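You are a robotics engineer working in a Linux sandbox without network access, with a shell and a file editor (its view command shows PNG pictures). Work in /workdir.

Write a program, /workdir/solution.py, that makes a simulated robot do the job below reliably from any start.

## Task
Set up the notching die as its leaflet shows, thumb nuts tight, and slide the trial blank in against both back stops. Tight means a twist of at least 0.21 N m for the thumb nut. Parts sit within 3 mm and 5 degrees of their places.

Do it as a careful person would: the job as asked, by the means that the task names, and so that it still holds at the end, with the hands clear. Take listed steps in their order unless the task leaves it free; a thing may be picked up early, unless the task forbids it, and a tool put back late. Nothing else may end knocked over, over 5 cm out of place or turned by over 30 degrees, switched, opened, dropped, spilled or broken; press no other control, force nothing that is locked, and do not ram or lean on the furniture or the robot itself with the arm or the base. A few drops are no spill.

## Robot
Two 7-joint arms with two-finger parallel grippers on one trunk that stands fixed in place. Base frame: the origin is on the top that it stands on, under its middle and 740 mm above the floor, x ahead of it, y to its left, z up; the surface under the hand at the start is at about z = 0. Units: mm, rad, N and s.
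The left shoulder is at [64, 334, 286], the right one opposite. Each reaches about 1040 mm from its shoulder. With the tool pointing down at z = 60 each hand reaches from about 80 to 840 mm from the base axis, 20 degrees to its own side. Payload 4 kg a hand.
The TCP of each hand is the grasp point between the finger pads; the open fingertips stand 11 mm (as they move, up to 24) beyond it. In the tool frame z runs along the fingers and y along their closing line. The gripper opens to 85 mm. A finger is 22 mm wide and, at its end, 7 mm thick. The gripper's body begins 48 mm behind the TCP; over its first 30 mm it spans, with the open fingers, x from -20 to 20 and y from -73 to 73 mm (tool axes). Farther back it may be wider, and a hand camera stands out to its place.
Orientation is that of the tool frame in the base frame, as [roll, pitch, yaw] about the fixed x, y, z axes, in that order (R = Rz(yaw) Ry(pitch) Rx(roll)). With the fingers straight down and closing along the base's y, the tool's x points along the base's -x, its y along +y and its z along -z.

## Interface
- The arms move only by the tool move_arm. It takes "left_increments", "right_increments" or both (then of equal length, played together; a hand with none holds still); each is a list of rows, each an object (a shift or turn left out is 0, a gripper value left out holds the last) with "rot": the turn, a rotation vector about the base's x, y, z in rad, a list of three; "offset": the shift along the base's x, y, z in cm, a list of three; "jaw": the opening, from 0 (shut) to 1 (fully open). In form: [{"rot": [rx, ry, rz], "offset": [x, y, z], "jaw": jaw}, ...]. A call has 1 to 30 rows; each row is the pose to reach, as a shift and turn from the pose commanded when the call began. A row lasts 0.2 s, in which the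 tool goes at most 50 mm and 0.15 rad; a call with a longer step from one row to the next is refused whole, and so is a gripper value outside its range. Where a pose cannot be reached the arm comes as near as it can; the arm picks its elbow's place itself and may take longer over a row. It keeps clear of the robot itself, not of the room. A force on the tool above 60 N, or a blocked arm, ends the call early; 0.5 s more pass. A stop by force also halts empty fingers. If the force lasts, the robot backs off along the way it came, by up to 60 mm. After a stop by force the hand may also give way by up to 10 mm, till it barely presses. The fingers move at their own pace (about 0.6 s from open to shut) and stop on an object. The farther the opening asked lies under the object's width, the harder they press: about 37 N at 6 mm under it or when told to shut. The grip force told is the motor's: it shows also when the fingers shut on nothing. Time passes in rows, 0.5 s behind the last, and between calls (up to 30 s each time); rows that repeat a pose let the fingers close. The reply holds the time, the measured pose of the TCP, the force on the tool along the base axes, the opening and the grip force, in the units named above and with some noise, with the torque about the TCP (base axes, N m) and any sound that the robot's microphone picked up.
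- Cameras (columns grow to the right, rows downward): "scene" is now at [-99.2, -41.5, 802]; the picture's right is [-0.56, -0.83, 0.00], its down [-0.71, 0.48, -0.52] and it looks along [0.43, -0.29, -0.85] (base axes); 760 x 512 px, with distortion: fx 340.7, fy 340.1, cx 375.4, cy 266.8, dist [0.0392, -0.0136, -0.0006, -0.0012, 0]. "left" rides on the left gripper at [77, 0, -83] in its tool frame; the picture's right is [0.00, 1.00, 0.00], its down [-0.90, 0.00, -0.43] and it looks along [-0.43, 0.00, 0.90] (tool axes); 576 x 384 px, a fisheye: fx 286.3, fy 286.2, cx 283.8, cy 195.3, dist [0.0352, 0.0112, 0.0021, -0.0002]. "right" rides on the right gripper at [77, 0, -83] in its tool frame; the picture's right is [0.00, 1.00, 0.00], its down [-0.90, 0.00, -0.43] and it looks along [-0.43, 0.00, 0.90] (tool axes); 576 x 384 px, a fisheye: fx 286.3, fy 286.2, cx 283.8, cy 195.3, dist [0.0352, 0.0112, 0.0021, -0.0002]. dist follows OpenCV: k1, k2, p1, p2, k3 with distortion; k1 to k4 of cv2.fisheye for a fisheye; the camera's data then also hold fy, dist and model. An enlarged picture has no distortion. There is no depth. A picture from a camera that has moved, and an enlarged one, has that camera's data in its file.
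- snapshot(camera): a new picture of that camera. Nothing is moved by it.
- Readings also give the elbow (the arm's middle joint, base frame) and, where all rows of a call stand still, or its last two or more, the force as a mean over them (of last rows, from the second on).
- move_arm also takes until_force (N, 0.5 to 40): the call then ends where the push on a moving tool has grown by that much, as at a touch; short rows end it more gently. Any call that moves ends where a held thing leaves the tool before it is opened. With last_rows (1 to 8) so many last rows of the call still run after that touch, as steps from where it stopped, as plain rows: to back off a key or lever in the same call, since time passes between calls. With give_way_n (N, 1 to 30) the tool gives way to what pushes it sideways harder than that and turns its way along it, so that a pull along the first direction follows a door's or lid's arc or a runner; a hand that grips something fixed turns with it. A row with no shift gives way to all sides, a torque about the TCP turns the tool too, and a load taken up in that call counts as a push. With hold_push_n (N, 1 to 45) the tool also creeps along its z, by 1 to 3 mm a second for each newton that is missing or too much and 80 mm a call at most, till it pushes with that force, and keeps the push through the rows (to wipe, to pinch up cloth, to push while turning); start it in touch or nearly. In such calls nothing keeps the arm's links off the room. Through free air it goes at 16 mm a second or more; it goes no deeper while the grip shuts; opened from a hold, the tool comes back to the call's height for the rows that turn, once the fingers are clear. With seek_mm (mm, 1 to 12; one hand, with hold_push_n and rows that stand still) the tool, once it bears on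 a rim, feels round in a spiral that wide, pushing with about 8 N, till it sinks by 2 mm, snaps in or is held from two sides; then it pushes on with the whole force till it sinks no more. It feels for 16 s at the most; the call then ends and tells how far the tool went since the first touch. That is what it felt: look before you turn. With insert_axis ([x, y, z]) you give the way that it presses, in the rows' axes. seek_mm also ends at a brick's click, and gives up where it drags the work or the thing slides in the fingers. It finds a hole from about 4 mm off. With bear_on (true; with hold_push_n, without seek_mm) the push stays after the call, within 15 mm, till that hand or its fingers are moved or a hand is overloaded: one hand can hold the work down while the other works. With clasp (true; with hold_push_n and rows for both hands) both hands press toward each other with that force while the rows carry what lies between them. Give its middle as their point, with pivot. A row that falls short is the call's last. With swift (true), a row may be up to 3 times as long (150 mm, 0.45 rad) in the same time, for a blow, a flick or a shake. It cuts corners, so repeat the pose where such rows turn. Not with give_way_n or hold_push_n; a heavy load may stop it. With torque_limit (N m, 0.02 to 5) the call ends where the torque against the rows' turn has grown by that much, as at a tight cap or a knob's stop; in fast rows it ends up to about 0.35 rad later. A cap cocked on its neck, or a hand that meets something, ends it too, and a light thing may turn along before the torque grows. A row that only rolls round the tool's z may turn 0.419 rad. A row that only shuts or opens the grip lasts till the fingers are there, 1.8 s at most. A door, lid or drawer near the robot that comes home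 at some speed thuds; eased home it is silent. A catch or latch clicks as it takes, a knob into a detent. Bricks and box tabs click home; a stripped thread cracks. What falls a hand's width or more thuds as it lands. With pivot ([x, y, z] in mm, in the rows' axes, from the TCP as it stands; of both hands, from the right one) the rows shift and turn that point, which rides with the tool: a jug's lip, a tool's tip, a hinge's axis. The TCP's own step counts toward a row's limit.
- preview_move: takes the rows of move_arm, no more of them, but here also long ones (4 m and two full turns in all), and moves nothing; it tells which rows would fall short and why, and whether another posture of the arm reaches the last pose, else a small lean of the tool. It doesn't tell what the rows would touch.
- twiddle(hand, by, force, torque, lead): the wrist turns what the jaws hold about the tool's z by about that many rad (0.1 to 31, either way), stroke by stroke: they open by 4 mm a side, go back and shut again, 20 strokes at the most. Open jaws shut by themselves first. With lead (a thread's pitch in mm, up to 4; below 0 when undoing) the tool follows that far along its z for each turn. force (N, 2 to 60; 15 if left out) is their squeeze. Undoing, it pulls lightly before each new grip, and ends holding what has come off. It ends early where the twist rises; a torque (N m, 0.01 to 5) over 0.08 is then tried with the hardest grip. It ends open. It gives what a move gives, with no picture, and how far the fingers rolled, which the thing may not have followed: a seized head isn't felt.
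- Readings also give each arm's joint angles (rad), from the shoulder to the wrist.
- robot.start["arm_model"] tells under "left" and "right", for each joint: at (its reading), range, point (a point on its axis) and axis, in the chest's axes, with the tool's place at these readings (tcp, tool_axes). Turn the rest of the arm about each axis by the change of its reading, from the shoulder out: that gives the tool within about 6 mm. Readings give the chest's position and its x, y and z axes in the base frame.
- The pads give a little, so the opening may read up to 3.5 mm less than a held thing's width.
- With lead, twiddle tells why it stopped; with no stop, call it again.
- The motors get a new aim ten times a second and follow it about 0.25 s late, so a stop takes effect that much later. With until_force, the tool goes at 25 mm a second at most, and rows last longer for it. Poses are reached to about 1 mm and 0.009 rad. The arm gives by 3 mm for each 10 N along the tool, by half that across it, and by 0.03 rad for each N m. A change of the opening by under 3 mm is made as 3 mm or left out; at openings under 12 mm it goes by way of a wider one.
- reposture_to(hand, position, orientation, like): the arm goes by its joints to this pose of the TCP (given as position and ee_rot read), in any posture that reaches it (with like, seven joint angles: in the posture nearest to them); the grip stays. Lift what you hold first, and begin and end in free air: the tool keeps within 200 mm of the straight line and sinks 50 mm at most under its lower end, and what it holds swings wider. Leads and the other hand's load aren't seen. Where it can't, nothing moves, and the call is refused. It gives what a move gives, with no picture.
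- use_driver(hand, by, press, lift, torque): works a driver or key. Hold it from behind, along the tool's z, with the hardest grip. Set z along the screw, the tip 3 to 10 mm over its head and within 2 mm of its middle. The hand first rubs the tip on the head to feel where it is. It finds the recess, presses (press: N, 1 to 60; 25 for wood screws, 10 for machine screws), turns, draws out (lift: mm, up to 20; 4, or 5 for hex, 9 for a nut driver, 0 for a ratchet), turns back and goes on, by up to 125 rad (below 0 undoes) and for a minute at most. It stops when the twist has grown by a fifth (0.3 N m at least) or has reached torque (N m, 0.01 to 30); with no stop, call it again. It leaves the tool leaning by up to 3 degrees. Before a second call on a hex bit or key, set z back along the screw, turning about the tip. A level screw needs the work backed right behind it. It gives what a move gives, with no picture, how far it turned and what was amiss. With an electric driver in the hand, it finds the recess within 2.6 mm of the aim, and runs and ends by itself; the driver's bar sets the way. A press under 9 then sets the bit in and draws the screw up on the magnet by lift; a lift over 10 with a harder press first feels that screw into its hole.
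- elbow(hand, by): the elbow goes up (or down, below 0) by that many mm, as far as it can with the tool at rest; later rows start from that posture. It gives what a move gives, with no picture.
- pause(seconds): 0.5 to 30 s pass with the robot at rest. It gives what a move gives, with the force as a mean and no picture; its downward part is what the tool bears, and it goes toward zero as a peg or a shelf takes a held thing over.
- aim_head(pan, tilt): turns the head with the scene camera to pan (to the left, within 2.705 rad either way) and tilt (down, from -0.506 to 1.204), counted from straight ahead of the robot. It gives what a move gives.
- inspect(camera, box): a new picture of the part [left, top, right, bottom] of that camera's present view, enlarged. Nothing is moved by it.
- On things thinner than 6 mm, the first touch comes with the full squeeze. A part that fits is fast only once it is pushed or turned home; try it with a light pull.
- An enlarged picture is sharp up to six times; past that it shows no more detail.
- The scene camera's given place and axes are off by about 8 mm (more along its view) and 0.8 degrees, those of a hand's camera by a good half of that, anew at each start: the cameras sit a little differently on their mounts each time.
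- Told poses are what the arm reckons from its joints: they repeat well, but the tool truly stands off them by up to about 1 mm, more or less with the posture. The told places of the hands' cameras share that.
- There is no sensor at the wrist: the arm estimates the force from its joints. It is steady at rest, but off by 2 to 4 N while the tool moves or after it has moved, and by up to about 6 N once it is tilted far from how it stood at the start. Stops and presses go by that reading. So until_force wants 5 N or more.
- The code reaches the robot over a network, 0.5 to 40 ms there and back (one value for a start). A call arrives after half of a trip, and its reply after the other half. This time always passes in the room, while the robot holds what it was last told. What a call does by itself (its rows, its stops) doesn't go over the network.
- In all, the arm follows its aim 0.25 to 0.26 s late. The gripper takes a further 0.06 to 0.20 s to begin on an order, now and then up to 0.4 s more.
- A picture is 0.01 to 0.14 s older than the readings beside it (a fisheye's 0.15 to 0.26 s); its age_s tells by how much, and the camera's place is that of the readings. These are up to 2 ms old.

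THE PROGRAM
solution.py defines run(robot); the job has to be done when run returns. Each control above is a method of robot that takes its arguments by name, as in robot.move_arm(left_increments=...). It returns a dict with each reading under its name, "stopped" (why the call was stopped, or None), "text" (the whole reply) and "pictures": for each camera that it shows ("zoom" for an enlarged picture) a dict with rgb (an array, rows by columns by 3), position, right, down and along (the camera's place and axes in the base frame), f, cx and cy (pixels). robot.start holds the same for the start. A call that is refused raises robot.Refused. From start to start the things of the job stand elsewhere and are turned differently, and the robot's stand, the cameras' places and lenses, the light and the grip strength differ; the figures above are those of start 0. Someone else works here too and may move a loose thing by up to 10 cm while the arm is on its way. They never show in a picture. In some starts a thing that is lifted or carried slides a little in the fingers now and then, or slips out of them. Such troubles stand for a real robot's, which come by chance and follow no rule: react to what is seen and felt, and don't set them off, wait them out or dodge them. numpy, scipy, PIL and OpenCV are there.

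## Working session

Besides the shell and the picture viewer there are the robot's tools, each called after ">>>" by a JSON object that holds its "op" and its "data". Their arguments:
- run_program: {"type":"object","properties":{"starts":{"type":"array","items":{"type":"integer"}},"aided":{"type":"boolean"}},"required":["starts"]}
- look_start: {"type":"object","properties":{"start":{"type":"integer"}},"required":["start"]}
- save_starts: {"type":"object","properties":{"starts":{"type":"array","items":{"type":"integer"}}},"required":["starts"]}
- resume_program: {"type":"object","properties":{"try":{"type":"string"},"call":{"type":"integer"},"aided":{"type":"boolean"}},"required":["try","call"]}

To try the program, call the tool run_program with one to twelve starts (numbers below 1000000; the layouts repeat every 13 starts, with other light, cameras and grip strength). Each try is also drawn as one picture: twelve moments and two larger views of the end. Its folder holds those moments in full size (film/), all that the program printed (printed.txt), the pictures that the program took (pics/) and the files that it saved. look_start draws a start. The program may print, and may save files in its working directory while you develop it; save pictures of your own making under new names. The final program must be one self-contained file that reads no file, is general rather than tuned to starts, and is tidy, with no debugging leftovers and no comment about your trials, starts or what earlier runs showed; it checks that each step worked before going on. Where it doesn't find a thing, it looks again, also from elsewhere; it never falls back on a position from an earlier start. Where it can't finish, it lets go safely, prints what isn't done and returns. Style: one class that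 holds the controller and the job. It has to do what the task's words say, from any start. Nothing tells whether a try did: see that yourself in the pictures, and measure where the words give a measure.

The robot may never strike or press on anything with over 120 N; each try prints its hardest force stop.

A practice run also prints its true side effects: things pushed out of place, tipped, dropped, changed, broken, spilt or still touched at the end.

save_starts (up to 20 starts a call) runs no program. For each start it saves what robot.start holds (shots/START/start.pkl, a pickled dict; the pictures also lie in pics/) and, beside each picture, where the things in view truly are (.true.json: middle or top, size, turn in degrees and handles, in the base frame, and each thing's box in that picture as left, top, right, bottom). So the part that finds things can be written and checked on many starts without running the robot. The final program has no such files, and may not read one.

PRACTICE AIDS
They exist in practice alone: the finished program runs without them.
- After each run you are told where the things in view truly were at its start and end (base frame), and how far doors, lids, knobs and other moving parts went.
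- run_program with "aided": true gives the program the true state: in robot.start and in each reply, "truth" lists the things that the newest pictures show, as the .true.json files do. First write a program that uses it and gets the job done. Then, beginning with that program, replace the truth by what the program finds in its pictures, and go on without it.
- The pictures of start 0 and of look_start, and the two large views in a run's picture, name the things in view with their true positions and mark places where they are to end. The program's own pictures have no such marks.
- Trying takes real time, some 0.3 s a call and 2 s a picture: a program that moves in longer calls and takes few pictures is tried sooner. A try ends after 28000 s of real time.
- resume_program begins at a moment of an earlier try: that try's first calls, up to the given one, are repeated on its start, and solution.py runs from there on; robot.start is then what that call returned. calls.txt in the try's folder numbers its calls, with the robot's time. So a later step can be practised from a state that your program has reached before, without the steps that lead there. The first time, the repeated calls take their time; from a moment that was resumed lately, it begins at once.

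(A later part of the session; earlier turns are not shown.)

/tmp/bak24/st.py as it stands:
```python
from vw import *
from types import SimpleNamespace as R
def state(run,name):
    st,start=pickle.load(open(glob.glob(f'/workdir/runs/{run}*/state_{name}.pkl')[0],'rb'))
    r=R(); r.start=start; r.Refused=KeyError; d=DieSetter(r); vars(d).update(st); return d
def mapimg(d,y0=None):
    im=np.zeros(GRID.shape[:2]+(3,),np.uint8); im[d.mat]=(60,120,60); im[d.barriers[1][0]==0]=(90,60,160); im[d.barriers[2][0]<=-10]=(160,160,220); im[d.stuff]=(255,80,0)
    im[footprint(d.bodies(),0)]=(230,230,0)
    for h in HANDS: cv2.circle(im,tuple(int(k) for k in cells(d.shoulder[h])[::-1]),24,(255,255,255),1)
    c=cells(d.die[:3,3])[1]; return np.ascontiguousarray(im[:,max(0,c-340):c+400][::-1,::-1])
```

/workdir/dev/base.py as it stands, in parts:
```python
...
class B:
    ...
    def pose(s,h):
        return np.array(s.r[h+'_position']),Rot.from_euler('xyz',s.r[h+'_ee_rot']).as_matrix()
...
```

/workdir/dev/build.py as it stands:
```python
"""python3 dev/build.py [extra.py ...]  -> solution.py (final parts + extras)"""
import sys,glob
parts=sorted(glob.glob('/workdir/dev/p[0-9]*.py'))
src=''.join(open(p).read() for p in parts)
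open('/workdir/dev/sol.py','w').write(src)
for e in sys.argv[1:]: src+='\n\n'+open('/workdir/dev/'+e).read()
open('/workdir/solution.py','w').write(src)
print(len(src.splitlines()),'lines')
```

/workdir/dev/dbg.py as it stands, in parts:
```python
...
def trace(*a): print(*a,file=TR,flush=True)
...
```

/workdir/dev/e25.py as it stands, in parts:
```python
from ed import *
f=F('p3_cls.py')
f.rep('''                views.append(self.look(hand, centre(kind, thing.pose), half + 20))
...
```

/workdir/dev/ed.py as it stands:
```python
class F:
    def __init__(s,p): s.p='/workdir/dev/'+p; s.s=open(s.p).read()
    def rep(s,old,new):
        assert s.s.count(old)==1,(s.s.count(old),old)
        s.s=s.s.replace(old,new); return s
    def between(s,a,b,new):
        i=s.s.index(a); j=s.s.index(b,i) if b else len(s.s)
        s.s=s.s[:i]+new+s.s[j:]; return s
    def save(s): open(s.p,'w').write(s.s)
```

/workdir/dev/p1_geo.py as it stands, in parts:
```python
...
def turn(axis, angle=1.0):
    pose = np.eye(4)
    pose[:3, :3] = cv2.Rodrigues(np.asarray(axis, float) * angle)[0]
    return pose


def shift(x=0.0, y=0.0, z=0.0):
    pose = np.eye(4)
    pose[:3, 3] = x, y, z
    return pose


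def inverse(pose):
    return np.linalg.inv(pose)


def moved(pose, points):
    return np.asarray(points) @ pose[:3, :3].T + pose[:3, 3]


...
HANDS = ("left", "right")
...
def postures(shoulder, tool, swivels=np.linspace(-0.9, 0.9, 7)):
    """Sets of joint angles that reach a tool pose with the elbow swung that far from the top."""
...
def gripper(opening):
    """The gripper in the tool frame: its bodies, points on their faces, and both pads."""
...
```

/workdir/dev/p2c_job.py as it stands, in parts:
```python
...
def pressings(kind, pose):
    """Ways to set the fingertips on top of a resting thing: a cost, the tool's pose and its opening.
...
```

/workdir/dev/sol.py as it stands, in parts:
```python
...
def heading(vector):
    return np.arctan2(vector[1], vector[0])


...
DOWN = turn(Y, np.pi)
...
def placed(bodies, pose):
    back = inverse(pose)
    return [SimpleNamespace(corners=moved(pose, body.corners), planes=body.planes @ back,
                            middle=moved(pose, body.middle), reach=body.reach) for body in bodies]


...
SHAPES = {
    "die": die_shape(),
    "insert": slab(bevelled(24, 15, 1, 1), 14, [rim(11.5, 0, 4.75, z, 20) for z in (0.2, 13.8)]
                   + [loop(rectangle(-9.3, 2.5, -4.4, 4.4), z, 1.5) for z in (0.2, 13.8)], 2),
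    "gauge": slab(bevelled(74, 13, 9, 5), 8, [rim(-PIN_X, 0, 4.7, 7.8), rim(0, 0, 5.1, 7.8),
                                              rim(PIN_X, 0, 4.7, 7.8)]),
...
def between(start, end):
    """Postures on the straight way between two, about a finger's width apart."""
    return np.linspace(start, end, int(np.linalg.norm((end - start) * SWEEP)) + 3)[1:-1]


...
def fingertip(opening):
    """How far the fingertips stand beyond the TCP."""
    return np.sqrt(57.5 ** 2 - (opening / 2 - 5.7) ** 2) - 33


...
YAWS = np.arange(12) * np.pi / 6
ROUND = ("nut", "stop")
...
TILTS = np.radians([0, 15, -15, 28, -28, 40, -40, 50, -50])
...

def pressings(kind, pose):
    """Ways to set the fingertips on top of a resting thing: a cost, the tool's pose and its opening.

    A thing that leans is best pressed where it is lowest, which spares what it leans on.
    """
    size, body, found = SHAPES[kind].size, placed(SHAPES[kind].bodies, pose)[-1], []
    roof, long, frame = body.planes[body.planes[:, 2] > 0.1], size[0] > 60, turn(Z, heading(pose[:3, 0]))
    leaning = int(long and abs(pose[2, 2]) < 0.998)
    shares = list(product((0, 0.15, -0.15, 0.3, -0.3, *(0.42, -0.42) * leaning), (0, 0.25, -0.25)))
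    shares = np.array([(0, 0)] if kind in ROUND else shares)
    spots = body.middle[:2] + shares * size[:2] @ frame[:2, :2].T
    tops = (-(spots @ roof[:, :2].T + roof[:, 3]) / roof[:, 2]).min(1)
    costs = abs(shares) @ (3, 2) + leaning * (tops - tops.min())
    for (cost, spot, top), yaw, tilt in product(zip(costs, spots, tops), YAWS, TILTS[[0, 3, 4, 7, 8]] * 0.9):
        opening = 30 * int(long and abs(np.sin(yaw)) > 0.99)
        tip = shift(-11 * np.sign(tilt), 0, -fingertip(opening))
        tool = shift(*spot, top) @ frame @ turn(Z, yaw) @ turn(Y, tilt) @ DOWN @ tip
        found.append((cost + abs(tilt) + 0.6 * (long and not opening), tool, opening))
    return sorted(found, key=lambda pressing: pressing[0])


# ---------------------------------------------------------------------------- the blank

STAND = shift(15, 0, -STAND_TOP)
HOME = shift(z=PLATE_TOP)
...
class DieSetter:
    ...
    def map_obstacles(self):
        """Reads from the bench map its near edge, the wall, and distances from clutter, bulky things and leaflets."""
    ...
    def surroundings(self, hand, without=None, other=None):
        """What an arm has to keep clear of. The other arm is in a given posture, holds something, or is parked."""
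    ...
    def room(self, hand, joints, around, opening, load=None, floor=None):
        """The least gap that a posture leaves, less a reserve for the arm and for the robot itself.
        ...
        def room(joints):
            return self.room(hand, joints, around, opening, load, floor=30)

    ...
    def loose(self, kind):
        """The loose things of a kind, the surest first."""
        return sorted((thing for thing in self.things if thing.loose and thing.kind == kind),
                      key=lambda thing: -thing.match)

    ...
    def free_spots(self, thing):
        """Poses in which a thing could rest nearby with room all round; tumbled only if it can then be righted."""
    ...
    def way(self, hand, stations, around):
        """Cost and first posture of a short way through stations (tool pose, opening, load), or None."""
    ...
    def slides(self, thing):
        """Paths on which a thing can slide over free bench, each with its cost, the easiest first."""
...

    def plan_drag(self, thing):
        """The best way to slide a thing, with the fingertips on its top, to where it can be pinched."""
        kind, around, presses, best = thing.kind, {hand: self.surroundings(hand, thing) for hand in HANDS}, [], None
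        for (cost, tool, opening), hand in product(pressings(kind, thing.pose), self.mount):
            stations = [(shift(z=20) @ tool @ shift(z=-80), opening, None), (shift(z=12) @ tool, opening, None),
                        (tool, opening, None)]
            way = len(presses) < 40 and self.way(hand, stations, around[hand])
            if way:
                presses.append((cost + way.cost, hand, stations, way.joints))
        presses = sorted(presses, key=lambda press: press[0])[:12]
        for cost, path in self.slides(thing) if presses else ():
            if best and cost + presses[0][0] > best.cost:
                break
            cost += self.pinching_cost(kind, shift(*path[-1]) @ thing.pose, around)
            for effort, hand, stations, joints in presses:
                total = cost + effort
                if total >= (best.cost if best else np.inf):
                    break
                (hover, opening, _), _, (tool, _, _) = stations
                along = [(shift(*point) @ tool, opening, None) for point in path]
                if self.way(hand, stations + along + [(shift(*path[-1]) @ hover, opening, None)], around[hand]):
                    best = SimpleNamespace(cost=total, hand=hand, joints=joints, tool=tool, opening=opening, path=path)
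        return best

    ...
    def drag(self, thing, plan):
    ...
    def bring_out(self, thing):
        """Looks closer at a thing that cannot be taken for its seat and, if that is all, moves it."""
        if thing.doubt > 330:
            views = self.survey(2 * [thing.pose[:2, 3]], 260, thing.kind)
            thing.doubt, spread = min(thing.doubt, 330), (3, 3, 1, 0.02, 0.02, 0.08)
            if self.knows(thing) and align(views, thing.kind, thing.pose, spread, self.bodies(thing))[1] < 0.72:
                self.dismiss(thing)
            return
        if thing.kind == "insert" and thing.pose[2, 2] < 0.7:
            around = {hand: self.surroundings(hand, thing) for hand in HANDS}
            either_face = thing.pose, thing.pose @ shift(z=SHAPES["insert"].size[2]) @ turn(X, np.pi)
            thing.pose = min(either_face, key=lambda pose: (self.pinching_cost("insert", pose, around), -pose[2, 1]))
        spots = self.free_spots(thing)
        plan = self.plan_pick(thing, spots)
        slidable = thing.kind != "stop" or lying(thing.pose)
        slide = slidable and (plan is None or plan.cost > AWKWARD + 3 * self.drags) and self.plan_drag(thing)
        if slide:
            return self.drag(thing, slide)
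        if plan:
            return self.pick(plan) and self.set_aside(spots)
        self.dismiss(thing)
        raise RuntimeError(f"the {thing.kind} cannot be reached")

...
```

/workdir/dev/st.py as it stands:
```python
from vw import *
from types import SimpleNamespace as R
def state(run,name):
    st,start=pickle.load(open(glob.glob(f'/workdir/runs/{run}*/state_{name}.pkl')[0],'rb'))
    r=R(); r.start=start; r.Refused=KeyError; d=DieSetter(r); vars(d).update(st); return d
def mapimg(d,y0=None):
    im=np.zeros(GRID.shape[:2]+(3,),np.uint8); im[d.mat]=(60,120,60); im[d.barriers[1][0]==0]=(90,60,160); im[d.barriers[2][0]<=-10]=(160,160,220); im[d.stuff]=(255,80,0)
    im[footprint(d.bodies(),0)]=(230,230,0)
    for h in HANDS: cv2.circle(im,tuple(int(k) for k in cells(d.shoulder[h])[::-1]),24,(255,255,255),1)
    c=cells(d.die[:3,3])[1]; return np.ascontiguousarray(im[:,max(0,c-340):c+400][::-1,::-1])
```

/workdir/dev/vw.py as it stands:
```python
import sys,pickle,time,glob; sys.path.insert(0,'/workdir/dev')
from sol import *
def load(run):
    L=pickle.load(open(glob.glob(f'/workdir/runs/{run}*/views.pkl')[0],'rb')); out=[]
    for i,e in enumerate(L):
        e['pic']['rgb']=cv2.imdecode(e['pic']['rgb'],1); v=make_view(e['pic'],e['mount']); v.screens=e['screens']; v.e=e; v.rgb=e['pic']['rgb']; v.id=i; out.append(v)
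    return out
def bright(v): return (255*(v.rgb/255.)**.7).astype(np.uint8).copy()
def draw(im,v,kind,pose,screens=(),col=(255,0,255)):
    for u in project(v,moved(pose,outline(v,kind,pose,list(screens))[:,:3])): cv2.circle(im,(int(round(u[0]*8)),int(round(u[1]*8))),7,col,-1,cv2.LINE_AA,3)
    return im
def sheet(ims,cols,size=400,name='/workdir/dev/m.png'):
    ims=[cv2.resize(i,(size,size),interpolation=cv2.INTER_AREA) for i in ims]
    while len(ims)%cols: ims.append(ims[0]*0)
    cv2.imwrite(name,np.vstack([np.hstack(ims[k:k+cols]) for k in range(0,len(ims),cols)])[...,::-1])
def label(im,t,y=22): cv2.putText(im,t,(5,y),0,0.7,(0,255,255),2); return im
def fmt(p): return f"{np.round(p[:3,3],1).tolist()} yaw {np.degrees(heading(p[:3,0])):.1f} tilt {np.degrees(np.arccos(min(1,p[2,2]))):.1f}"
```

>>> {"op": "run_program", "data": {"starts": [271]}}

```text
start 271: the program ran to its end; ended at 1768 s after 678 calls; force stops 0; side effects: none; picture: runs/047_start271/film.png
truly, at the start (base frame, mm): die insert middle [460.0, -266.0, 7.0], turned 138.0 degrees; die insert middle [232.0, -48.0, 7.0], turned -6.0 degrees; die insert middle [216.0, -355.0, 7.0], turned -134.0 degrees; die insert middle [195.0, -646.0, 7.0], turned 43.0 degrees; back stop middle [225.0, -777.0, 20.0], turned -59.0 degrees; side gauge middle [599.0, -141.0, 4.0], turned 54.0 degrees; stripper bar middle [362.0, -141.0, 5.0], turned -3.0 degrees; back stop middle [317.0, -873.0, 15.0], turned 104.0 degrees; side gauge middle [421.0, -814.0, 4.0], turned 6.0 degrees; stripper bar middle [449.0, -475.0, 5.0], turned 17.0 degrees; trial blank middle [223.0, -192.0, 40.0], turned -126.0 degrees; thumb nut middle [357.0, -707.0, 8.0], turned 104.0 degrees; thumb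 nut middle [421.0, -600.0, 8.0], turned 101.0 degrees; stop holder middle [237.0, -796.0, 9.0], turned -59.0 degrees; hairpin strap middle [439.0, 55.0, 6.0], turned -90.0 degrees; hairpin strap middle [371.0, 55.0, 6.0], turned -90.0 degrees
truly, at the end (base frame, mm): die insert middle [274.0, -525.0, 57.0], turned -90.0 degrees; die insert middle [274.0, -335.0, 57.0], turned 90.0 degrees; die insert middle [388.0, -335.0, 57.0], turned 90.0 degrees; die insert middle [388.0, -525.0, 57.0], turned -89.0 degrees; back stop middle [398.0, -390.0, 66.0], turned 76.0 degrees; side gauge middle [332.0, -323.0, 68.0], turned -90.0 degrees; stripper bar middle [331.0, -527.0, 77.0], turned -90.0 degrees; back stop middle [398.0, -470.0, 66.0], turned 135.0 degrees; side gauge middle [332.0, -537.0, 68.0], turned 90.0 degrees; stripper bar middle [332.0, -333.0, 77.0], turned 90.0 degrees; trial blank middle [331.0, -430.0, 65.0], turned -90.0 degrees; thumb nut middle [331.0, -536.0, 89.0], turned 163.0 degrees; thumb nut middle [331.0, -323.0, 89.0], turned 129.0 degrees; piercing die middle [256.0, 595.0, 15.0], turned -90.0 degrees; stop holder middle [237.0, -796.0, 9.0], turned -59.0 degrees
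A nut is down; the twist read 0.26 N m.
A nut is down; the twist read 0.27 N m.
The die is set up and the blank is in.
```

```bash
cd /workdir; cp dev/final_a.py solution.py; ls runs/047_start271; grep -v '^#\|  view' runs/047_start271/trace.txt | sed -n 1,60p | cut -c1-170
```

```text
calls.txt
film
film.png
pics
printed.txt
readings_bo.pkl
solution.py
state_blank.pkl
state_bo.pkl
state_gauge.pkl
state_insert.pkl
state_nut.pkl
state_stop.pkl
state_stripper.pkl
trace.txt
views.pkl
>> calibrate right 
<< calibrate ('[332.0, -430.2, 0.0] yaw 0.0 tilt 0.0', [-5.0, 5.2, -5.0, -0.7, 1.3, -1.2])
>> calibrate left 
<< calibrate ('[332.0, -430.2, 0.0] yaw 0.0 tilt 0.0', [-2.0, -0.8, -1.8, 3.0, -3.4, -3.7])
STATE state_insert after call 46
>> find insert 
<< find [([196.0, -646.0, 0.0], 0.99), ([460.0, -267.0, 0.0], 0.99), ([234.0, -49.0, 0.0], 0.99), ([217.0, -355.0, 0.0], 0.99)]
>> pick insert [233.9, -48.8, 0.0] yaw -6.3 tilt 0.0 left cost 2.29 tilt 0
<< pick True
>> put 
>> seated insert [273.5, -334.6, 49.1] yaw 90.1 tilt 0.3  
<< seated (True, '[-57.0, 95.0, 49.0] yaw 89.9 tilt 0.1')
>> find insert 
<< find [([196.0, -646.0, 0.0], 0.99), ([460.0, -267.0, 0.0], 0.99), ([217.0, -355.0, 0.0], 0.99)]
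>> pick insert [196.5, -646.2, 0.0] yaw 41.7 tilt 0.0 right cost 2.61 tilt 0
<< pick True
>> put 
>> seated insert [388.6, -525.0, 48.9] yaw -89.8 tilt 0.1  
<< seated (True, '[57.0, -94.4, 48.1] yaw -89.4 tilt 0.3')
>> find insert 
<< find [([460.0, -267.0, 0.0], 0.99), ([217.0, -355.0, 0.0], 0.99)]
>> pick insert [460.1, -266.9, 0.0] yaw 137.9 tilt 0.0 right cost 3.04 tilt 15
<< pick True
>> put 
>> seated insert [275.0, -525.6, 48.8] yaw -90.2 tilt 0.3  
<< seated (True, '[-57.4, -95.4, 49.1] yaw -89.7 tilt 0.1')
>> find insert 
<< find [([217.0, -355.0, 0.0], 0.99)]
STATE state_bo after call 120
>> bring_out insert [217.3, -355.1, 0.0] yaw -132.2 tilt 0.0
>> find insert 
<< find [([218.0, -355.0, 0.0], 1.0)]
STATE state_bo after call 126
>> bring_out insert [217.7, -354.9, 0.0] yaw -134.2 tilt 0.0
>> drag insert [217.7, -354.9, 0.0] yaw -134.2 tilt 0.0 
>> find insert 
<< find [([185.0, -350.0, 0.0], 0.98)]
STATE state_bo after call 142
>> bring_out insert [185.1, -350.2, 0.0] yaw -135.0 tilt 0.0
>> pick insert [185.1, -350.2, 0.0] yaw -135.0 tilt 0.0 left cost 0.18 tilt 0
<< pick True
>> set_aside 
>> find insert 
<< find [([438.0, -233.0, 3.0], 0.98)]
>> pick insert [438.3, -232.5, 2.8] yaw 89.8 tilt 0.4 left cost 1.69 tilt 15
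<< pick True
>> put 
>> seated insert [388.8, -334.6, 49.9] yaw 90.3 tilt 0.3  
<< seated (True, '[57.2, 94.6, 49.5] yaw 89.5 tilt 0.2')
STATE state_stop after call 182
>> find stop 
<< find [([316.0, -871.0, 5.0], 1.0), ([224.0, -779.0, 0.0], 0.84)]
>> pick stop [316.2, -871.3, 5.0] yaw 0.0 tilt 0.0 right cost 2.67 tilt 0
<< pick False
>> find stop 
<< find [([317.0, -873.0, -1.0], 0.99), ([224.0, -775.0, 0.0], 0.73)]
>> pick stop [317.1, -873.5, -1.0] yaw 0.0 tilt 0.0 right cost 0.08 tilt 0
<< pick True
>> put 
>> seated stop [400.4, -470.5, 53.5] yaw 30.0 tilt 0.1  
```

```bash
cd /workdir/dev; python3 build.py >/dev/null; cat > /tmp/n6.py <<'F'
import sys; sys.path.insert(0,'/workdir/dev')
from st import *
d=state('047_start271','bo'); d.readings.update(pickle.load(open('/workdir/runs/047_start271/readings_bo.pkl','rb')))
th=d.loose('insert')[0]; old=th.pose
th.pose=shift(288.7,-416,0)@turn(Z,np.radians(-150)); d.map_obstacles()
print(fmt(inverse(d.die)@th.pose))
around={h:d.surroundings(h,th) for h in HANDS}
t=time.time(); print('drag',d.plan_drag(th),time.time()-t)
print('slides',[(round(c,1),np.round(p[-1])) for c,p in d.slides(th)][:5])
n=0
for (cost,tool,opening),hand in product(pressings('insert',th.pose),d.mount):
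    st=[(shift(z=20)@tool@shift(z=-80),opening,None),(shift(z=12)@tool,opening,None),(tool,opening,None)]
    w=d.way(hand,st,around[hand])
    if w: n+=1; print(hand,round(cost,2),round(w.gap,1),np.round(moved(inverse(d.die)@tool,(0,0,24))),np.round(tool[:3,2],2))
print(n)
print(len(d.free_spots(th)))
cv2.imwrite('/workdir/dev/m.png',cv2.resize(mapimg(d),None,fx=1.4,fy=1.4,interpolation=0)[...,::-1])
F
python3 /tmp/n6.py; sed -n '/^def gripper/,/^def /p' p1_geo.py; sed -n '/^def die_shape/,/^SHAPES/p' p1_geo.py | tail -12; grep -n "^TILTS" p2c_job.py
```

```text
def gripper(opening):
    """The gripper in the tool frame: its bodies, points on their faces, and both pads."""
    def bar(start, end, thickness, width):
        along = np.subtract(end, start)
        frame = shift(0, *start) @ turn(X, -np.arctan2(*along))
        return frame, (-width, width), (-thickness, thickness), (-4, np.linalg.norm(along) + 4), 8

    pad, tip = opening / 2, fingertip(opening)
    swing = 0.699 - np.arcsin((pad - 5.7) / 57.5)
    knuckle = np.array([30.6 + 31.7 * np.cos(swing - 0.12), -83.5 + 31.7 * np.sin(swing - 0.12)])
    inner, outer = np.array([pad + 7.5, tip - 44]), np.array([pad + 24.5, tip - 51])
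    boxes = []
    for side in (1, -1):
        mirror = np.array([side, 1])
        boxes += [(np.eye(4), (-11, 11), (side * pad, side * (pad + 7)), (tip - 38, tip), 5.5),
                  (np.eye(4), (-9, 9), (side * (pad + 7), side * (pad + 13)), (tip - 44, tip - 6), 6),
                  bar(inner * mirror, outer * mirror, 7, 13.5),
                  bar(outer * mirror, knuckle * mirror, 7, 14),
                  bar(inner * mirror, np.array([13.2, -77.5]) * mirror, 6, 19.5)]
    boxes += [(np.eye(4), (-20, 20), (-24, 24), (-70, -48), 12),
              (np.eye(4), (-22, 22), (-44, 44), (-100, -68), 15),
              (np.eye(4), (-56, -30), (-19, 19), (-124, -88), 13),
              (np.eye(4), (64, 99), (-14, 14), (-118, -80), 12),
              (np.eye(4), (38, 80), (-46, 46), (-182, -140), 15)]
    bodies, points = [], []
    for frame, *spans, step in boxes:
        ticks = [np.linspace(a, b, int(np.ceil(abs(b - a) / step)) + 1) for a, b in spans]
        grid = np.array(list(product(*ticks)))
        on_face = np.any([np.isin(grid[:, k], spans[k]) for k in range(3)], axis=0)
        points.append(moved(frame, grid[on_face]))
        bodies.append(solid(moved(frame, list(product(*spans)))))
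    return SimpleNamespace(bodies=bodies[:-2], points=np.vstack(points))


def segment_distance(points, start, end):
        bodies.append(prism(rectangle(-85, 90, 45 * side, 143 * side), 30, SHOE_TOP - 1))
        edges.append(rim(STOP_X, STOP_Y * side, 4.65, PLATE_TOP))
        for x, radius, tip, top in ((-PIN_X, 4, 2.4, PIN_TOP), (PIN_X, 4, 2.4, PIN_TOP),
                                    (0, 3.7, 3, STUD_TOP)):
            bodies.append(solid([(*p, z) for r, z in ((radius, SHOE_TOP), (radius, top - 4), (tip, top))
                                 for p in circle(x, PIN_Y * side, r, 8)]))
            edges.append(rim(x, PIN_Y * side, tip, top, 12))
            barrels.append((x, PIN_Y * side, radius, SHOE_TOP + 4, PIN_TOP - 5))
    return shape(bodies, edges, barrels)


SHAPES = {
18:TILTS = np.radians([0, 15, -15, 28, -28, 40, -40, 50, -50])Traceback (most recent call last):
  File "/tmp/n6.py", line 4, in <module>
    th=d.loose('insert')[0]; old=th.pose
       ~~~~~~~~~~~~~~~~~^^^
IndexError: list index out of range
```

```bash
cd /workdir/dev; python3 - <<'F'
s=open('/tmp/n6.py').read()
s=s.replace("state('047_start271','bo')","state('047_start271','stop')").replace("th=d.loose('insert')[0]; old=th.pose","th=[t for t in d.things if t.kind=='insert' and t.pose[0,3]>380 and t.pose[1,3]>-400][0]; th.loose=True; th.failed=[]; d.load=None")
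open('/tmp/n6.py','w').write(s)
F
python3 /tmp/n6.py
```

```text
[-43.3, 14.2, 0.0] yaw -150.0 tilt 0.0
drag None 9.09038782119751
slides [(np.float64(1.3), array([-19.,  -6.,   0.])), (np.float64(1.5), array([-31.,  -6.,   0.])), (np.float64(1.6), array([-31., -18.,   0.])), (np.float64(1.7), array([-43., -18.,   0.])), (np.float64(1.7), array([-43.,  -6.,   0.]))]
0
24
```

View /workdir/dev/m.png

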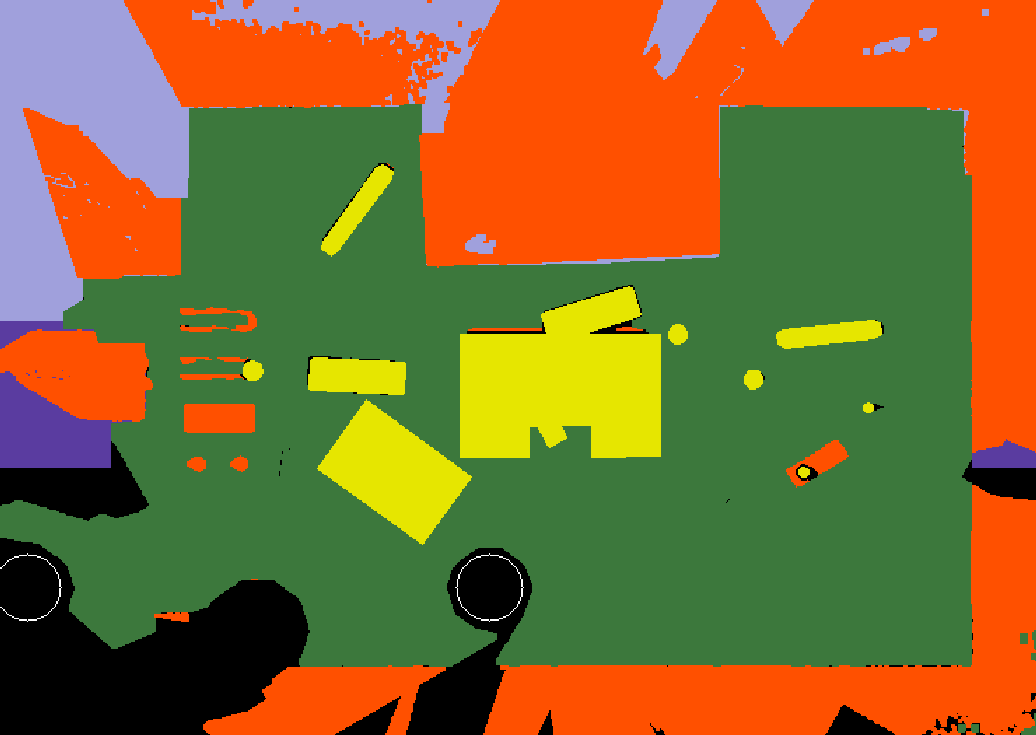

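```bash
cd /workdir/dev; cat > /tmp/n7.py <<'F'
exec(open('/tmp/n6.py').read().split("t=time.time()")[0])
pose=th.pose; size=SHAPES['insert'].size; frame=turn(Z,heading(pose[:3,0]))
for sx,sy in product((0.15,0.3,0.42),(0,0.25,-0.25)):
    spot=pose[:2,3]+np.array([sx,sy])*size[:2]@frame[:2,:2].T; out=[]
    for yaw,tilt,hand in product(YAWS,TILTS*0.9,d.mount):
        tip=shift(-11*np.sign(tilt),0,-fingertip(0))
        tool=shift(*spot,14)@frame@turn(Z,yaw)@turn(Y,tilt)@DOWN@tip
        st=[(shift(z=20)@tool@shift(z=-80),0,None),(shift(z=12)@tool,0,None),(tool,0,None)]
        w=d.way(hand,st,around[hand])
        if w: out.append((hand[0],round(np.degrees(yaw)),round(np.degrees(tilt)),round(float(w.gap),1)))
    print(sx,sy,np.round(spot-d.die[:2,3]),out)
F
time python3 /tmp/n7.py
```

```text
[-43.3, 14.2, 0.0] yaw -150.0 tilt 0.0
0.15 0 [-50.  11.] []
0.15 0.25 [-46.   4.] []
0.15 -0.25 [-53.  17.] []
0.3 0 [-56.   7.] [('l', 120, -14, 1.4), ('l', 300, 14, 1.4)]
0.3 0.25 [-52.   0.] []
0.3 -0.25 [-60.  13.] []
0.42 0 [-61.   4.] []
0.42 0.25 [-57.  -2.] []
0.42 -0.25 [-64.  11.] [('l', 120, -14, 1.4), ('l', 300, 14, 1.4)]
real	0m11.990s
user	0m12.035s
sys	0m0.064s
```

```bash
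cd /workdir/dev; cat > /tmp/n8.py <<'F'
exec(open('/tmp/n6.py').read().split("t=time.time()")[0])
pose=th.pose; size=SHAPES['insert'].size; frame=turn(Z,heading(pose[:3,0]))
def geo(tool,op=0):
    P=moved(tool,gripper(op).points); g=np.full(len(P),99.)
    for b in around['left'].bodies: g=np.minimum(g,(P@b.planes[:,:3].T+b.planes[:,3]).max(1))
    return g.min(), gripper(op).points[g.argmin()].round()
for sx,sy in ((0.3,0),(0.42,0),(0.3,-0.25)):
    spot=pose[:2,3]+np.array([sx,sy])*size[:2]@frame[:2,:2].T
    for yaw,tilt in product(YAWS,TILTS*0.9):
        tip=shift(-11*np.sign(tilt),0,-fingertip(0))
        tool=shift(*spot,14)@frame@turn(Z,yaw)@turn(Y,tilt)@DOWN@tip
        g,p=geo(tool)
        if g>0:
            r=[]
            for hand in HANDS:
                for t in (tool,shift(z=20)@tool@shift(z=-80)):
                    Q=postures(d.shoulder[hand],t); r.append(max([round(d.room(hand,q,around[hand],0)) for q in Q],default=None))
            print(sx,sy,round(np.degrees(yaw)),round(np.degrees(tilt)),round(g,1),p,'axis',tool[:3,2].round(2),'x',tool[:3,0].round(1),r)
F
time python3 /tmp/n8.py; sed -n '/^def postures/,/^def excess/p' p1_geo.py; grep -n "^LIMITS" p1_geo.py
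```

```text
[-43.3, 14.2, 0.0] yaw -150.0 tilt 0.0
0.3 0 0 14 6.0 [ 14.  32. -25.] axis [ 0.2   0.12 -0.97] x [0.8 0.5 0.2] [None, None, None, None]
0.3 0 0 25 2.0 [-14.  32. -25.] axis [ 0.37  0.21 -0.9 ] x [0.8 0.5 0.4] [None, None, None, None]
0.3 0 120 -14 1.4 [ 14.  27. -19.] axis [ 0.2  -0.12 -0.97] x [-0.8  0.5 -0.2] [1, 16, None, None]
0.3 0 150 -14 7.2 [ 14.  31. -22.] axis [ 0.23 -0.   -0.97] x [-1.   0.  -0.2] [None, None, None, None]
0.3 0 150 -25 5.6 [  0.  32. -25.] axis [ 0.43 -0.   -0.9 ] x [-0.9  0.  -0.4] [None, None, None, None]
0.3 0 150 -36 5.6 [ -7.  32. -25.] axis [ 0.59 -0.   -0.81] x [-0.8  0.  -0.6] [None, None, None, None]
0.3 0 150 -45 5.6 [-14.  32. -25.] axis [ 0.71 -0.   -0.71] x [-0.7  0.  -0.7] [None, None, None, None]
0.3 0 180 -14 6.0 [-14. -32. -25.] axis [ 0.2   0.12 -0.97] x [-0.8 -0.5 -0.2] [None, None, None, None]
0.3 0 180 -25 2.0 [ 14. -32. -25.] axis [ 0.37  0.21 -0.9 ] x [-0.8 -0.5 -0.4] [None, None, None, None]
0.3 0 300 14 1.4 [-14. -27. -19.] axis [ 0.2  -0.12 -0.97] x [ 0.8 -0.5  0.2] [1, 18, None, None]
0.3 0 330 14 7.2 [-14. -31. -22.] axis [ 0.23 -0.   -0.97] x [ 1.  -0.   0.2] [None, None, None, None]
0.3 0 330 25 5.6 [  0. -32. -25.] axis [ 0.43 -0.   -0.9 ] x [ 0.9 -0.   0.4] [None, None, None, None]
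0.3 0 330 36 5.6 [  7. -32. -25.] axis [ 0.59 -0.   -0.81] x [ 0.8 -0.   0.6] [None, None, None, None]
0.3 0 330 45 5.6 [ 14. -32. -25.] axis [ 0.71 -0.   -0.71] x [ 0.7 -0.   0.7] [None, None, None, None]
0.42 0 0 14 5.1 [-14.  31. -22.] axis [ 0.2   0.12 -0.97] x [0.8 0.5 0.2] [None, None, None, None]
0.42 0 120 -14 1.4 [ 14.  27. -19.] axis [ 0.2  -0.12 -0.97] x [-0.8  0.5 -0.2] [1, None, None, None]
0.42 0 150 0 0.2 [-20.  14. -23.] axis [ 0. -0. -1.] x [-1.  0. -0.] [None, None, None, 50]
0.42 0 150 -14 9.0 [  7.  32. -25.] axis [ 0.23 -0.   -0.97] x [-1.   0.  -0.2] [None, None, None, None]
0.42 0 150 -25 8.5 [  0.  32. -25.] axis [ 0.43 -0.   -0.9 ] x [-0.9  0.  -0.4] [None, None, None, None]
0.42 0 150 -36 8.5 [ -7.  32. -25.] axis [ 0.59 -0.   -0.81] x [-0.8  0.  -0.6] [None, None, None, None]
0.42 0 150 -45 8.7 [-14.  32. -25.] axis [ 0.71 -0.   -0.71] x [-0.7  0.  -0.7] [None, None, None, None]
0.42 0 180 -14 5.1 [ 14. -31. -22.] axis [ 0.2   0.12 -0.97] x [-0.8 -0.5 -0.2] [None, None, None, None]
0.42 0 300 14 1.4 [-14. -27. -19.] axis [ 0.2  -0.12 -0.97] x [ 0.8 -0.5  0.2] [1, None, None, None]
0.42 0 330 0 0.2 [ 20. -14. -23.] axis [-0.  0. -1.] x [ 1. -0. -0.] [None, None, None, 50]
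0.42 0 330 14 9.0 [ -7. -32. -25.] axis [ 0.23 -0.   -0.97] x [ 1.  -0.   0.2] [None, None, None, None]
0.42 0 330 25 8.5 [  0. -32. -25.] axis [ 0.43 -0.   -0.9 ] x [ 0.9 -0.   0.4] [None, None, None, None]
0.42 0 330 36 8.5 [  7. -32. -25.] axis [ 0.59 -0.   -0.81] x [ 0.8 -0.   0.6] [None, None, None, None]
0.42 0 330 45 8.7 [ 14. -32. -25.] axis [ 0.71 -0.   -0.71] x [ 0.7 -0.   0.7] [None, None, None, None]
0.3 -0.25 0 14 8.5 [ 14.  38. -32.] axis [ 0.2   0.12 -0.97] x [0.8 0.5 0.2] [None, None, None, None]
0.3 -0.25 0 25 4.8 [-14.  38. -32.] axis [ 0.37  0.21 -0.9 ] x [0.8 0.5 0.4] [None, None, None, None]
0.3 -0.25 0 36 1.6 [-14.  38. -32.] axis [ 0.51  0.29 -0.81] x [0.7 0.4 0.6] [None, None, None, None]
0.3 -0.25 0 45 0.9 [ -7.  38. -32.] axis [ 0.61  0.35 -0.71] x [0.6 0.4 0.7] [None, None, None, None]
0.3 -0.25 150 -14 4.2 [  7.  27. -19.] axis [ 0.23 -0.   -0.97] x [-1.   0.  -0.2] [None, None, None, None]
0.3 -0.25 150 -25 4.0 [  0.  31. -22.] axis [ 0.43 -0.   -0.9 ] x [-0.9  0.  -0.4] [None, None, None, None]
0.3 -0.25 150 -36 3.7 [-14.  31. -22.] axis [ 0.59 -0.   -0.81] x [-0.8  0.  -0.6] [None, None, None, None]
0.3 -0.25 150 -45 4.2 [-14.  27. -19.] axis [ 0.71 -0.   -0.71] x [-0.7  0.  -0.7] [None, None, None, None]
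0.3 -0.25 180 -14 8.5 [-14. -38. -32.] axis [ 0.2   0.12 -0.97] x [-0.8 -0.5 -0.2] [None, None, None, None]
0.3 -0.25 180 -25 4.8 [ 14. -38. -32.] axis [ 0.37  0.21 -0.9 ] x [-0.8 -0.5 -0.4] [None, None, None, None]
0.3 -0.25 180 -36 1.6 [ 14. -38. -32.] axis [ 0.51  0.29 -0.81] x [-0.7 -0.4 -0.6] [None, None, None, None]
0.3 -0.25 180 -45 0.9 [  7. -38. -32.] axis [ 0.61  0.35 -0.71] x [-0.6 -0.4 -0.7] [None, None, None, None]
0.3 -0.25 330 14 4.2 [ -7. -27. -19.] axis [ 0.23 -0.   -0.97] x [ 1.  -0.   0.2] [None, None, None, None]
0.3 -0.25 330 25 4.0 [  0. -31. -22.] axis [ 0.43 -0.   -0.9 ] x [ 0.9 -0.   0.4] [None, None, None, None]
0.3 -0.25 330 36 3.7 [ 14. -31. -22.] axis [ 0.59 -0.   -0.81] x [ 0.8 -0.   0.6] [None, None, None, None]
0.3 -0.25 330 45 4.2 [ 14. -27. -19.] axis [ 0.71 -0.   -0.71] x [ 0.7 -0.   0.7] [None, None, None, None]
def postures(shoulder, tool, swivels=np.linspace(-0.9, 0.9, 7)):
    """Sets of joint angles that reach a tool pose with the elbow swung that far from the top."""
    reach = tool[:3, 3] - WRIST * tool[:3, 2] - shoulder
    span = np.linalg.norm(reach)
    if not 200 < span < UPPER_ARM + FOREARM - 8:
        return []
    bend = np.arccos((span ** 2 - UPPER_ARM ** 2 - FOREARM ** 2) / (2 * UPPER_ARM * FOREARM))
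    lead = np.arctan2(FOREARM * np.sin(bend), UPPER_ARM + FOREARM * np.cos(bend))
    aimed, flange = turn(Z, heading(reach)) @ turn(Y, np.arccos(reach[2] / span)), tool @ turn(Z, np.pi)
    found = []
    for swivel in swivels:
        upper = aimed @ turn(Z, swivel) @ turn(Y, -lead)
        wrists = ball_joint((upper @ turn(Y, bend)).T @ flange)
        found += [np.r_[arm, bend, wrist] for arm in ball_joint(upper) for wrist in wrists]
    return sorted((q for q in found if not excess(q, 0.07)), key=strain)


def excess(joints, margin):
206:LIMITS = np.array([3.054, 2.199, 3.054, 2.53, 3.054, 2.042, 3.054])
real	0m2.281s
user	0m2.356s
sys	0m0.072s
```

```bash
cd /workdir/dev; cat > /tmp/n9.py <<'F'
exec(open('/tmp/n6.py').read().split("t=time.time()")[0])
pose=th.pose; size=SHAPES['insert'].size; frame=turn(Z,heading(pose[:3,0]))
for sx,sy in product((0.3,0.42),(0,0.25,-0.25)):
    spot=pose[:2,3]+np.array([sx,sy])*size[:2]@frame[:2,:2].T; out=[]
    for yaw,tilt,side,hand in product(YAWS,TILTS*0.9,(0,0.2,-0.2,0.4,-0.4),d.mount):
        tip=shift(-11*np.sign(tilt),0,-fingertip(0)-7*abs(side))
        tool=shift(*spot,14)@frame@turn(Z,yaw)@turn(Y,tilt)@turn(X,side)@DOWN@tip
        st=[(shift(z=20)@tool@shift(z=-80),0,None),(shift(z=12)@tool,0,None),(tool,0,None)]
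        w=d.way(hand,st,around[hand])
        if w: out.append((hand[0],round(np.degrees(yaw)),round(np.degrees(tilt)),side,round(float(w.gap),1)))
    print(sx,sy,np.round(spot-d.die[:2,3]),out)
F
time python3 /tmp/n9.py
```

```text
[-43.3, 14.2, 0.0] yaw -150.0 tilt 0.0
0.3 0 [-56.   7.] [('l', 120, -14, 0, 1.4), ('l', 300, 14, 0, 1.4)]
0.3 0.25 [-52.   0.] [('l', 150, -14, -0.2, 2.6), ('l', 330, 14, 0.2, 2.6)]
0.3 -0.25 [-60.  13.] []
0.42 0 [-61.   4.] []
0.42 0.25 [-57.  -2.] [('l', 150, -14, -0.2, 1.2), ('l', 330, 14, 0.2, 3.0)]
0.42 -0.25 [-64.  11.] [('l', 0, 0, 0.2, 2.4), ('l', 120, -14, 0, 1.4), ('r', 150, 0, 0.2, 4.0), ('l', 150, 0, -0.2, 3.5), ('r', 150, 0, 0.4, 3.2), ('l', 180, 0, -0.2, 2.4), ('l', 300, 14, 0, 1.4), ('l', 330, 0, 0.2, 3.5), ('r', 330, 0, -0.2, 4.0), ('r', 330, 0, -0.4, 3.2)]
real	0m42.020s
user	0m41.643s
sys	0m0.095s
```

```bash
cd /workdir/dev; mkdir -p bak31; cp p[0-9]*.py bak31/; python3 - <<'F'
from ed import F
f=F('p2c_job.py')
f.between('def pressings(kind, pose):','\n\n# ---------------------------------------------------------------------------- the blank','''def pressings(kind, pose, cramped=False):
    """Ways to set the fingertips on top of a resting thing: a cost, the tool's pose and its opening.

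    A thing that leans is best pressed where it is lowest, which spares what it leans on. One in
    a cramped place may be pressed at its very end, with a hand that also leans sideways.
    """
    size, body, found = SHAPES[kind].size, placed(SHAPES[kind].bodies, pose)[-1], []
    roof, long, frame = body.planes[body.planes[:, 2] > 0.1], size[0] > 60, turn(Z, heading(pose[:3, 0]))
    leaning = int(long and abs(pose[2, 2]) < 0.998)
    shares = list(product((0, 0.15, -0.15, 0.3, -0.3, *(0.42, -0.42) * (leaning or cramped)), (0, 0.25, -0.25)))
    shares = np.array([(0, 0)] if kind in ROUND else shares)
    spots = body.middle[:2] + shares * size[:2] @ frame[:2, :2].T
    tops = (-(spots @ roof[:, :2].T + roof[:, 3]) / roof[:, 2]).min(1)
    costs = abs(shares) @ (3, 2) + leaning * (tops - tops.min())
    leans = list(product(TILTS[:7] * 0.9, (0, 0.25, -0.25)) if cramped else product(TILTS[[0, 3, 4, 7, 8]] * 0.9, [0]))
    for (cost, spot, top), yaw, (tilt, roll) in product(zip(costs, spots, tops), YAWS, leans):
        opening = 30 * int(long and abs(np.sin(yaw)) > 0.99 and not cramped)
        facing = frame @ turn(Z, yaw) @ turn(Y, tilt) @ turn(X, roll) @ DOWN
        tool = shift(*spot, top) @ facing @ shift(*np.sign(facing[2, :2].round(3)) * (11, 7), -fingertip(opening))
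        found.append((cost + abs(tilt) + abs(roll) + 0.6 * (long and not opening), tool, opening))
    return sorted(found, key=lambda pressing: pressing[0])
''').save()
f=F('p3_cls.py')
f.rep('def plan_drag(self, thing):','def plan_drag(self, thing, cramped=False):')
f.rep('product(pressings(kind, thing.pose), self.mount):\n            stations = [(shift(z=20)','product(pressings(kind, thing.pose, cramped), self.mount):\n            stations = [(shift(z=20)')
f.rep('''        if slide:
            return self.drag(thing, slide)
''','''        slide = slide or slidable and plan is None and self.plan_drag(thing, cramped=True)
        if slide:
            return self.drag(thing, slide)
''').save()
F
python3 build.py; cp final_a.py ../solution.py; awk 'length>120' sol.py; cat > /tmp/n10.py <<'F'
exec(open('/tmp/n6.py').read().split("t=time.time()")[0])
import importlib.util
sp=importlib.util.spec_from_file_location('old','/workdir/dev/final_a.py'); old=importlib.util.module_from_spec(sp); sp.loader.exec_module(old)
for k in ('insert','gauge','nut','blank'):
    a,b=pressings(k,th.pose),old.pressings(k,th.pose); print(k,len(a),len(b),max(abs(x[1]-y[1]).max() for x,y in zip(a,b)))
t=time.time(); p=d.plan_drag(th,True); print(p and (p.hand,p.cost,np.round(p.path[-1]),p.tool[:3,2].round(2)),time.time()-t)
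F
python3 /tmp/n10.py; sed -n '/def nip/,/^$/p;/def tighten/,$p' p3_cls.py
```

```text
2472 lines
[-43.3, 14.2, 0.0] yaw -150.0 tilt 0.0
insert 900 900 19.90619515425246
gauge 900 900 19.90619515425246
nut 60 60 19.90619515425243
blank 900 900 19.90619515425246
('right', np.float64(6.39576007967671), array([ -79., -210.,    0.]), array([-0.23,  0.25, -0.94])) 68.48805046081543
    def nip(self, hand, place):
        """Turns a nut on with the hardest grip, which slips once it is tight; returns a stroke's peak twist.

    def tighten(self, nut):
        """Turns a thumb nut down and nips it up; checks its twist and that it has come down."""
        hand, rise = self.active, 3 + fingertip(SHAPES["nut"].size[1])
        around, spot = self.surroundings(hand, nut), shift(*nut.pose[:2, 3], max(nut.pose[2, 3], STRIPPER_TOP + 3))
        tool = shift(z=rise) @ spot @ turn(Z, heading(spot[:3, 3] - self.shoulder[hand])) @ DOWN
        way = self.way(hand, [(pose, NUT_OPENING, None) for pose in (shift(z=60) @ tool, tool)], around)
        if way is None:
            raise RuntimeError("the nut cannot be reached from above")
        self.travel(hand, way.joints, NUT_OPENING)
        view = self.look(hand, centre("nut", nut.pose), 50)
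        tool[:2, 3] = align([view], "nut", nut.pose, (1, 1, 0.5, 0, 0, 0), around.bodies)[0][:2, 3]
        self.move(hand, shift(z=25) @ tool)
        self.follow(hand, [tool], step=4, until_force=10)
        for _ in range(5):
            height = self.tool(hand)[2, 3]
            stopped = self.command("twiddle", hand=hand, by=31, force=15, torque=TWIST, lead=PITCH)
            if stopped or self.tool(hand)[2, 3] > height + 1:
                break
        twist = self.nip(hand, (*tool[:2, 3], STRIPPER_TOP + rise))
        self.move(hand, shift(z=60) @ self.tool(hand), step=15, rest=2)
        view, down = self.look(hand, centre("nut", nut.pose), 50), shift(*tool[:2, 3], STRIPPER_TOP + 2)
        nut.pose, share = align([view], "nut", down, (0.4, 0.4, 3, 0, 0, 0), around.bodies)
        if twist < TIGHT or share < 0.5 or nut.pose[2, 3] > STRIPPER_TOP + 3.5:
            raise RuntimeError("the nut is not tight")
        print(f"A nut is down; the twist read {twist:.2f} N m.")
        return True
```

```bash
cd /workdir/dev; grep -n "^DOWN" p1_geo.py; cat > /tmp/n11.py <<'F'
import sys; sys.path.insert(0,'/workdir/dev')
from sol import *
import importlib.util
sp=importlib.util.spec_from_file_location('old','/workdir/dev/final_a.py'); old=importlib.util.module_from_spec(sp); sp.loader.exec_module(old)
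print(DOWN.round(2))
for name,f in (('new',pressings),('old',old.pressings)):
    for c,tool,op in f('nut',np.eye(4))[10:16]:
        P=moved(tool,gripper(op).points); print(name,round(c,2),tool[:3,2].round(2),'lowest',P[P[:,2]<P[:,2].min()+0.01].mean(0).round(1))
F
python3 /tmp/n11.py; sed -n '/def nip/,/def tighten/p' p3_cls.py; grep -n "tip = shift(-11\|fingertip(opening))" bak2[2-8]/p2c_job.py | head
```

```text
77:DOWN = turn(Y, np.pi)
[[-1.  0.  0.  0.]
 [ 0.  1.  0.  0.]
 [-0.  0. -1.  0.]
 [ 0.  0.  0.  1.]]
new 0.0 [ 0. -0. -1.] lowest [-0.  0. 15.]
new 0.0 [ 0. -0. -1.] lowest [-0.  0. 15.]
new 0.44 [-0.43  0.   -0.9 ] lowest [-0.  0. 15.]
new 0.44 [ 0.43  0.   -0.9 ] lowest [-0.  0. 15.]
new 0.44 [-0.37 -0.21 -0.9 ] lowest [-0.  0. 15.]
new 0.44 [ 0.37  0.21 -0.9 ] lowest [-0.  0. 15.]
old 0.0 [ 0. -0. -1.] lowest [-0.  0. 15.]
old 0.0 [ 0. -0. -1.] lowest [-0.  0. 15.]
old 0.44 [-0.43  0.   -0.9 ] lowest [19.9  0.   5.6]
old 0.44 [ 0.43  0.   -0.9 ] lowest [-19.9   0.    5.6]
old 0.44 [-0.37 -0.21 -0.9 ] lowest [17.2 10.   5.6]
old 0.44 [ 0.37  0.21 -0.9 ] lowest [-17.2 -10.    5.6]
    def nip(self, hand, place):
        """Turns a nut on with the hardest grip, which slips once it is tight; returns a stroke's peak twist.

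        What the arm reads on the same strokes with open fingers comes from its own joints, and is taken off.
        """
        roll, moments = self.joints(hand)[6], {0: [], NUT_OPENING: []}
        start = self.tool(hand) @ turn(Z, roll.clip(-2.4, 1.2) - roll)
        start[:3, 3] = place
        for opening in 2 * (0, 0, NUT_OPENING):
            self.set_jaws(hand, NUT_OPENING)
            self.move(hand, start, step=5, rest=1)
            self.set_jaws(hand, opening)
            for _ in range(STROKE):
                self.follow(hand, [self.tool(hand) @ turn(Z, 0.1)], rest=2)
                moments[opening].append(self.readings[f"{hand}_moment"][2])
        return np.reshape(moments[0], (-1, STROKE)).max(1).mean() - np.mean(moments[NUT_OPENING])

    def tighten(self, nut):
bak22/p2c_job.py:114:        tip = shift(-11 * np.sign(tilt), 0, -fingertip(opening))
bak23/p2c_job.py:114:        tip = shift(-11 * np.sign(tilt), 0, -fingertip(opening))
bak24/p2c_job.py:114:        tip = shift(-11 * np.sign(tilt), 0, -fingertip(opening))
bak26/p2c_job.py:114:        tip = shift(-11 * np.sign(tilt), 0, -fingertip(opening))
bak27/p2c_job.py:114:        tip = shift(-11 * np.sign(tilt), 0, -fingertip(opening))
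bak28/p2c_job.py:123:        tip = shift(-11 * np.sign(tilt), 0, -fingertip(opening))
```

```bash
cd /workdir/dev; cat > /tmp/n12.py <<'F'
import sys; sys.path.insert(0,'/workdir/dev')
from st import *
import sol,re,os,importlib.util
from multiprocessing import Pool
cv2.setNumThreads(1)
sp=importlib.util.spec_from_file_location('old','/workdir/dev/final_a.py'); old=importlib.util.module_from_spec(sp); sp.loader.exec_module(old)
new=sol.pressings
jobs={}
for r in sorted(glob.glob('/workdir/runs/04[357]_*/trace.txt')+glob.glob('/workdir/runs/029_*/trace.txt')):
    for m in re.finditer(r'>> drag (\w+) \[(.*?)\] yaw (\S+) tilt (\S+)',open(r).read()):
        p=eval(m[2])
        if float(m[4])<1 and m[1]!='blank': jobs[(m[1],round(p[0]/12),round(p[1]/12))]=(r.split('/')[-2],m[1],p,float(m[3]))
def one(j):
    run,kind,p,yaw=j; d=state(run,kind); d.load=None
    if not d.loose(kind): return j,'-'
    th=min(d.loose(kind),key=lambda t:np.linalg.norm(t.pose[:3,3]-p)); th.pose=shift(*p)@turn(Z,np.radians(yaw)); out=[]
    for f in (lambda k,q,c:old.pressings(k,q),new):
        sol.pressings=f; pl=d.plan_drag(th)
        out.append(pl and f"{pl.hand[0]} c{pl.cost:.1f} tilt{np.degrees(np.arccos(min(1,-pl.tool[2,2]))):.0f} {np.round(pl.path[-1][:2])}")
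    return j,out
if __name__=='__main__':
    with Pool(2) as P:
        for j,o in P.imap(one,list(jobs.values())): print(j[0],j[1],np.round(j[2][:2]),o,flush=True)
F
timeout 560 python3 /tmp/n12.py
```

```text
045_start264 insert [199. 363.] ['r c2.9 tilt0 [ 11. -41.]', 'r c2.9 tilt0 [ 11. -41.]']
045_start265 insert [ 403. -148.] ['r c0.9 tilt25 [ 47. -10.]', 'r c1.2 tilt0 [47.  2.]']
045_start267 stripper [ 459. -622.] ['r c4.2 tilt0 [ 39. 236.]', 'r c4.2 tilt0 [ 39. 236.]']
043_start254 stripper [ 516. -387.] ['r c1.2 tilt0 [-6. 25.]', 'r c1.2 tilt0 [-6. 25.]']
047_start271 insert [ 218. -355.] ['l c0.6 tilt0 [-32.   5.]', 'l c0.6 tilt0 [-32.   5.]']
047_start271 stripper [ 449. -475.] ['r c5.0 tilt0 [  49. -247.]', 'r c5.0 tilt0 [  49. -247.]']
045_start268 gauge [439. 175.] ['r c3.7 tilt0 [  11. -201.]', 'r c3.7 tilt0 [  11. -201.]']
043_start242 gauge [483. 133.] ['r c1.1 tilt0 [ -33. -159.]', 'r c1.1 tilt0 [ -33. -159.]']
043_start243 gauge [489. 175.] ['r c2.3 tilt0 [  33. -273.]', 'r c2.3 tilt0 [  33. -273.]']
043_start243 gauge [482.  64.] ['r c1.3 tilt0 [  40. -186.]', 'r c1.3 tilt0 [  40. -186.]']
043_start247 insert [  57. -242.] ['r c2.4 tilt45 [105. 168.]', 'r c2.2 tilt45 [105. 168.]']
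043_start258 insert [ 216. -354.] ['l c0.6 tilt0 [-30.  16.]', 'l c0.6 tilt0 [-30.  16.]']
045_start268 gauge [484. 138.] ['r c1.1 tilt0 [ -34. -164.]', 'r c1.1 tilt0 [ -34. -164.]']
047_start271 stripper [ 484. -612.] ['r c0.6 tilt0 [-10. -86.]', 'r c0.6 tilt0 [-10. -86.]']
```

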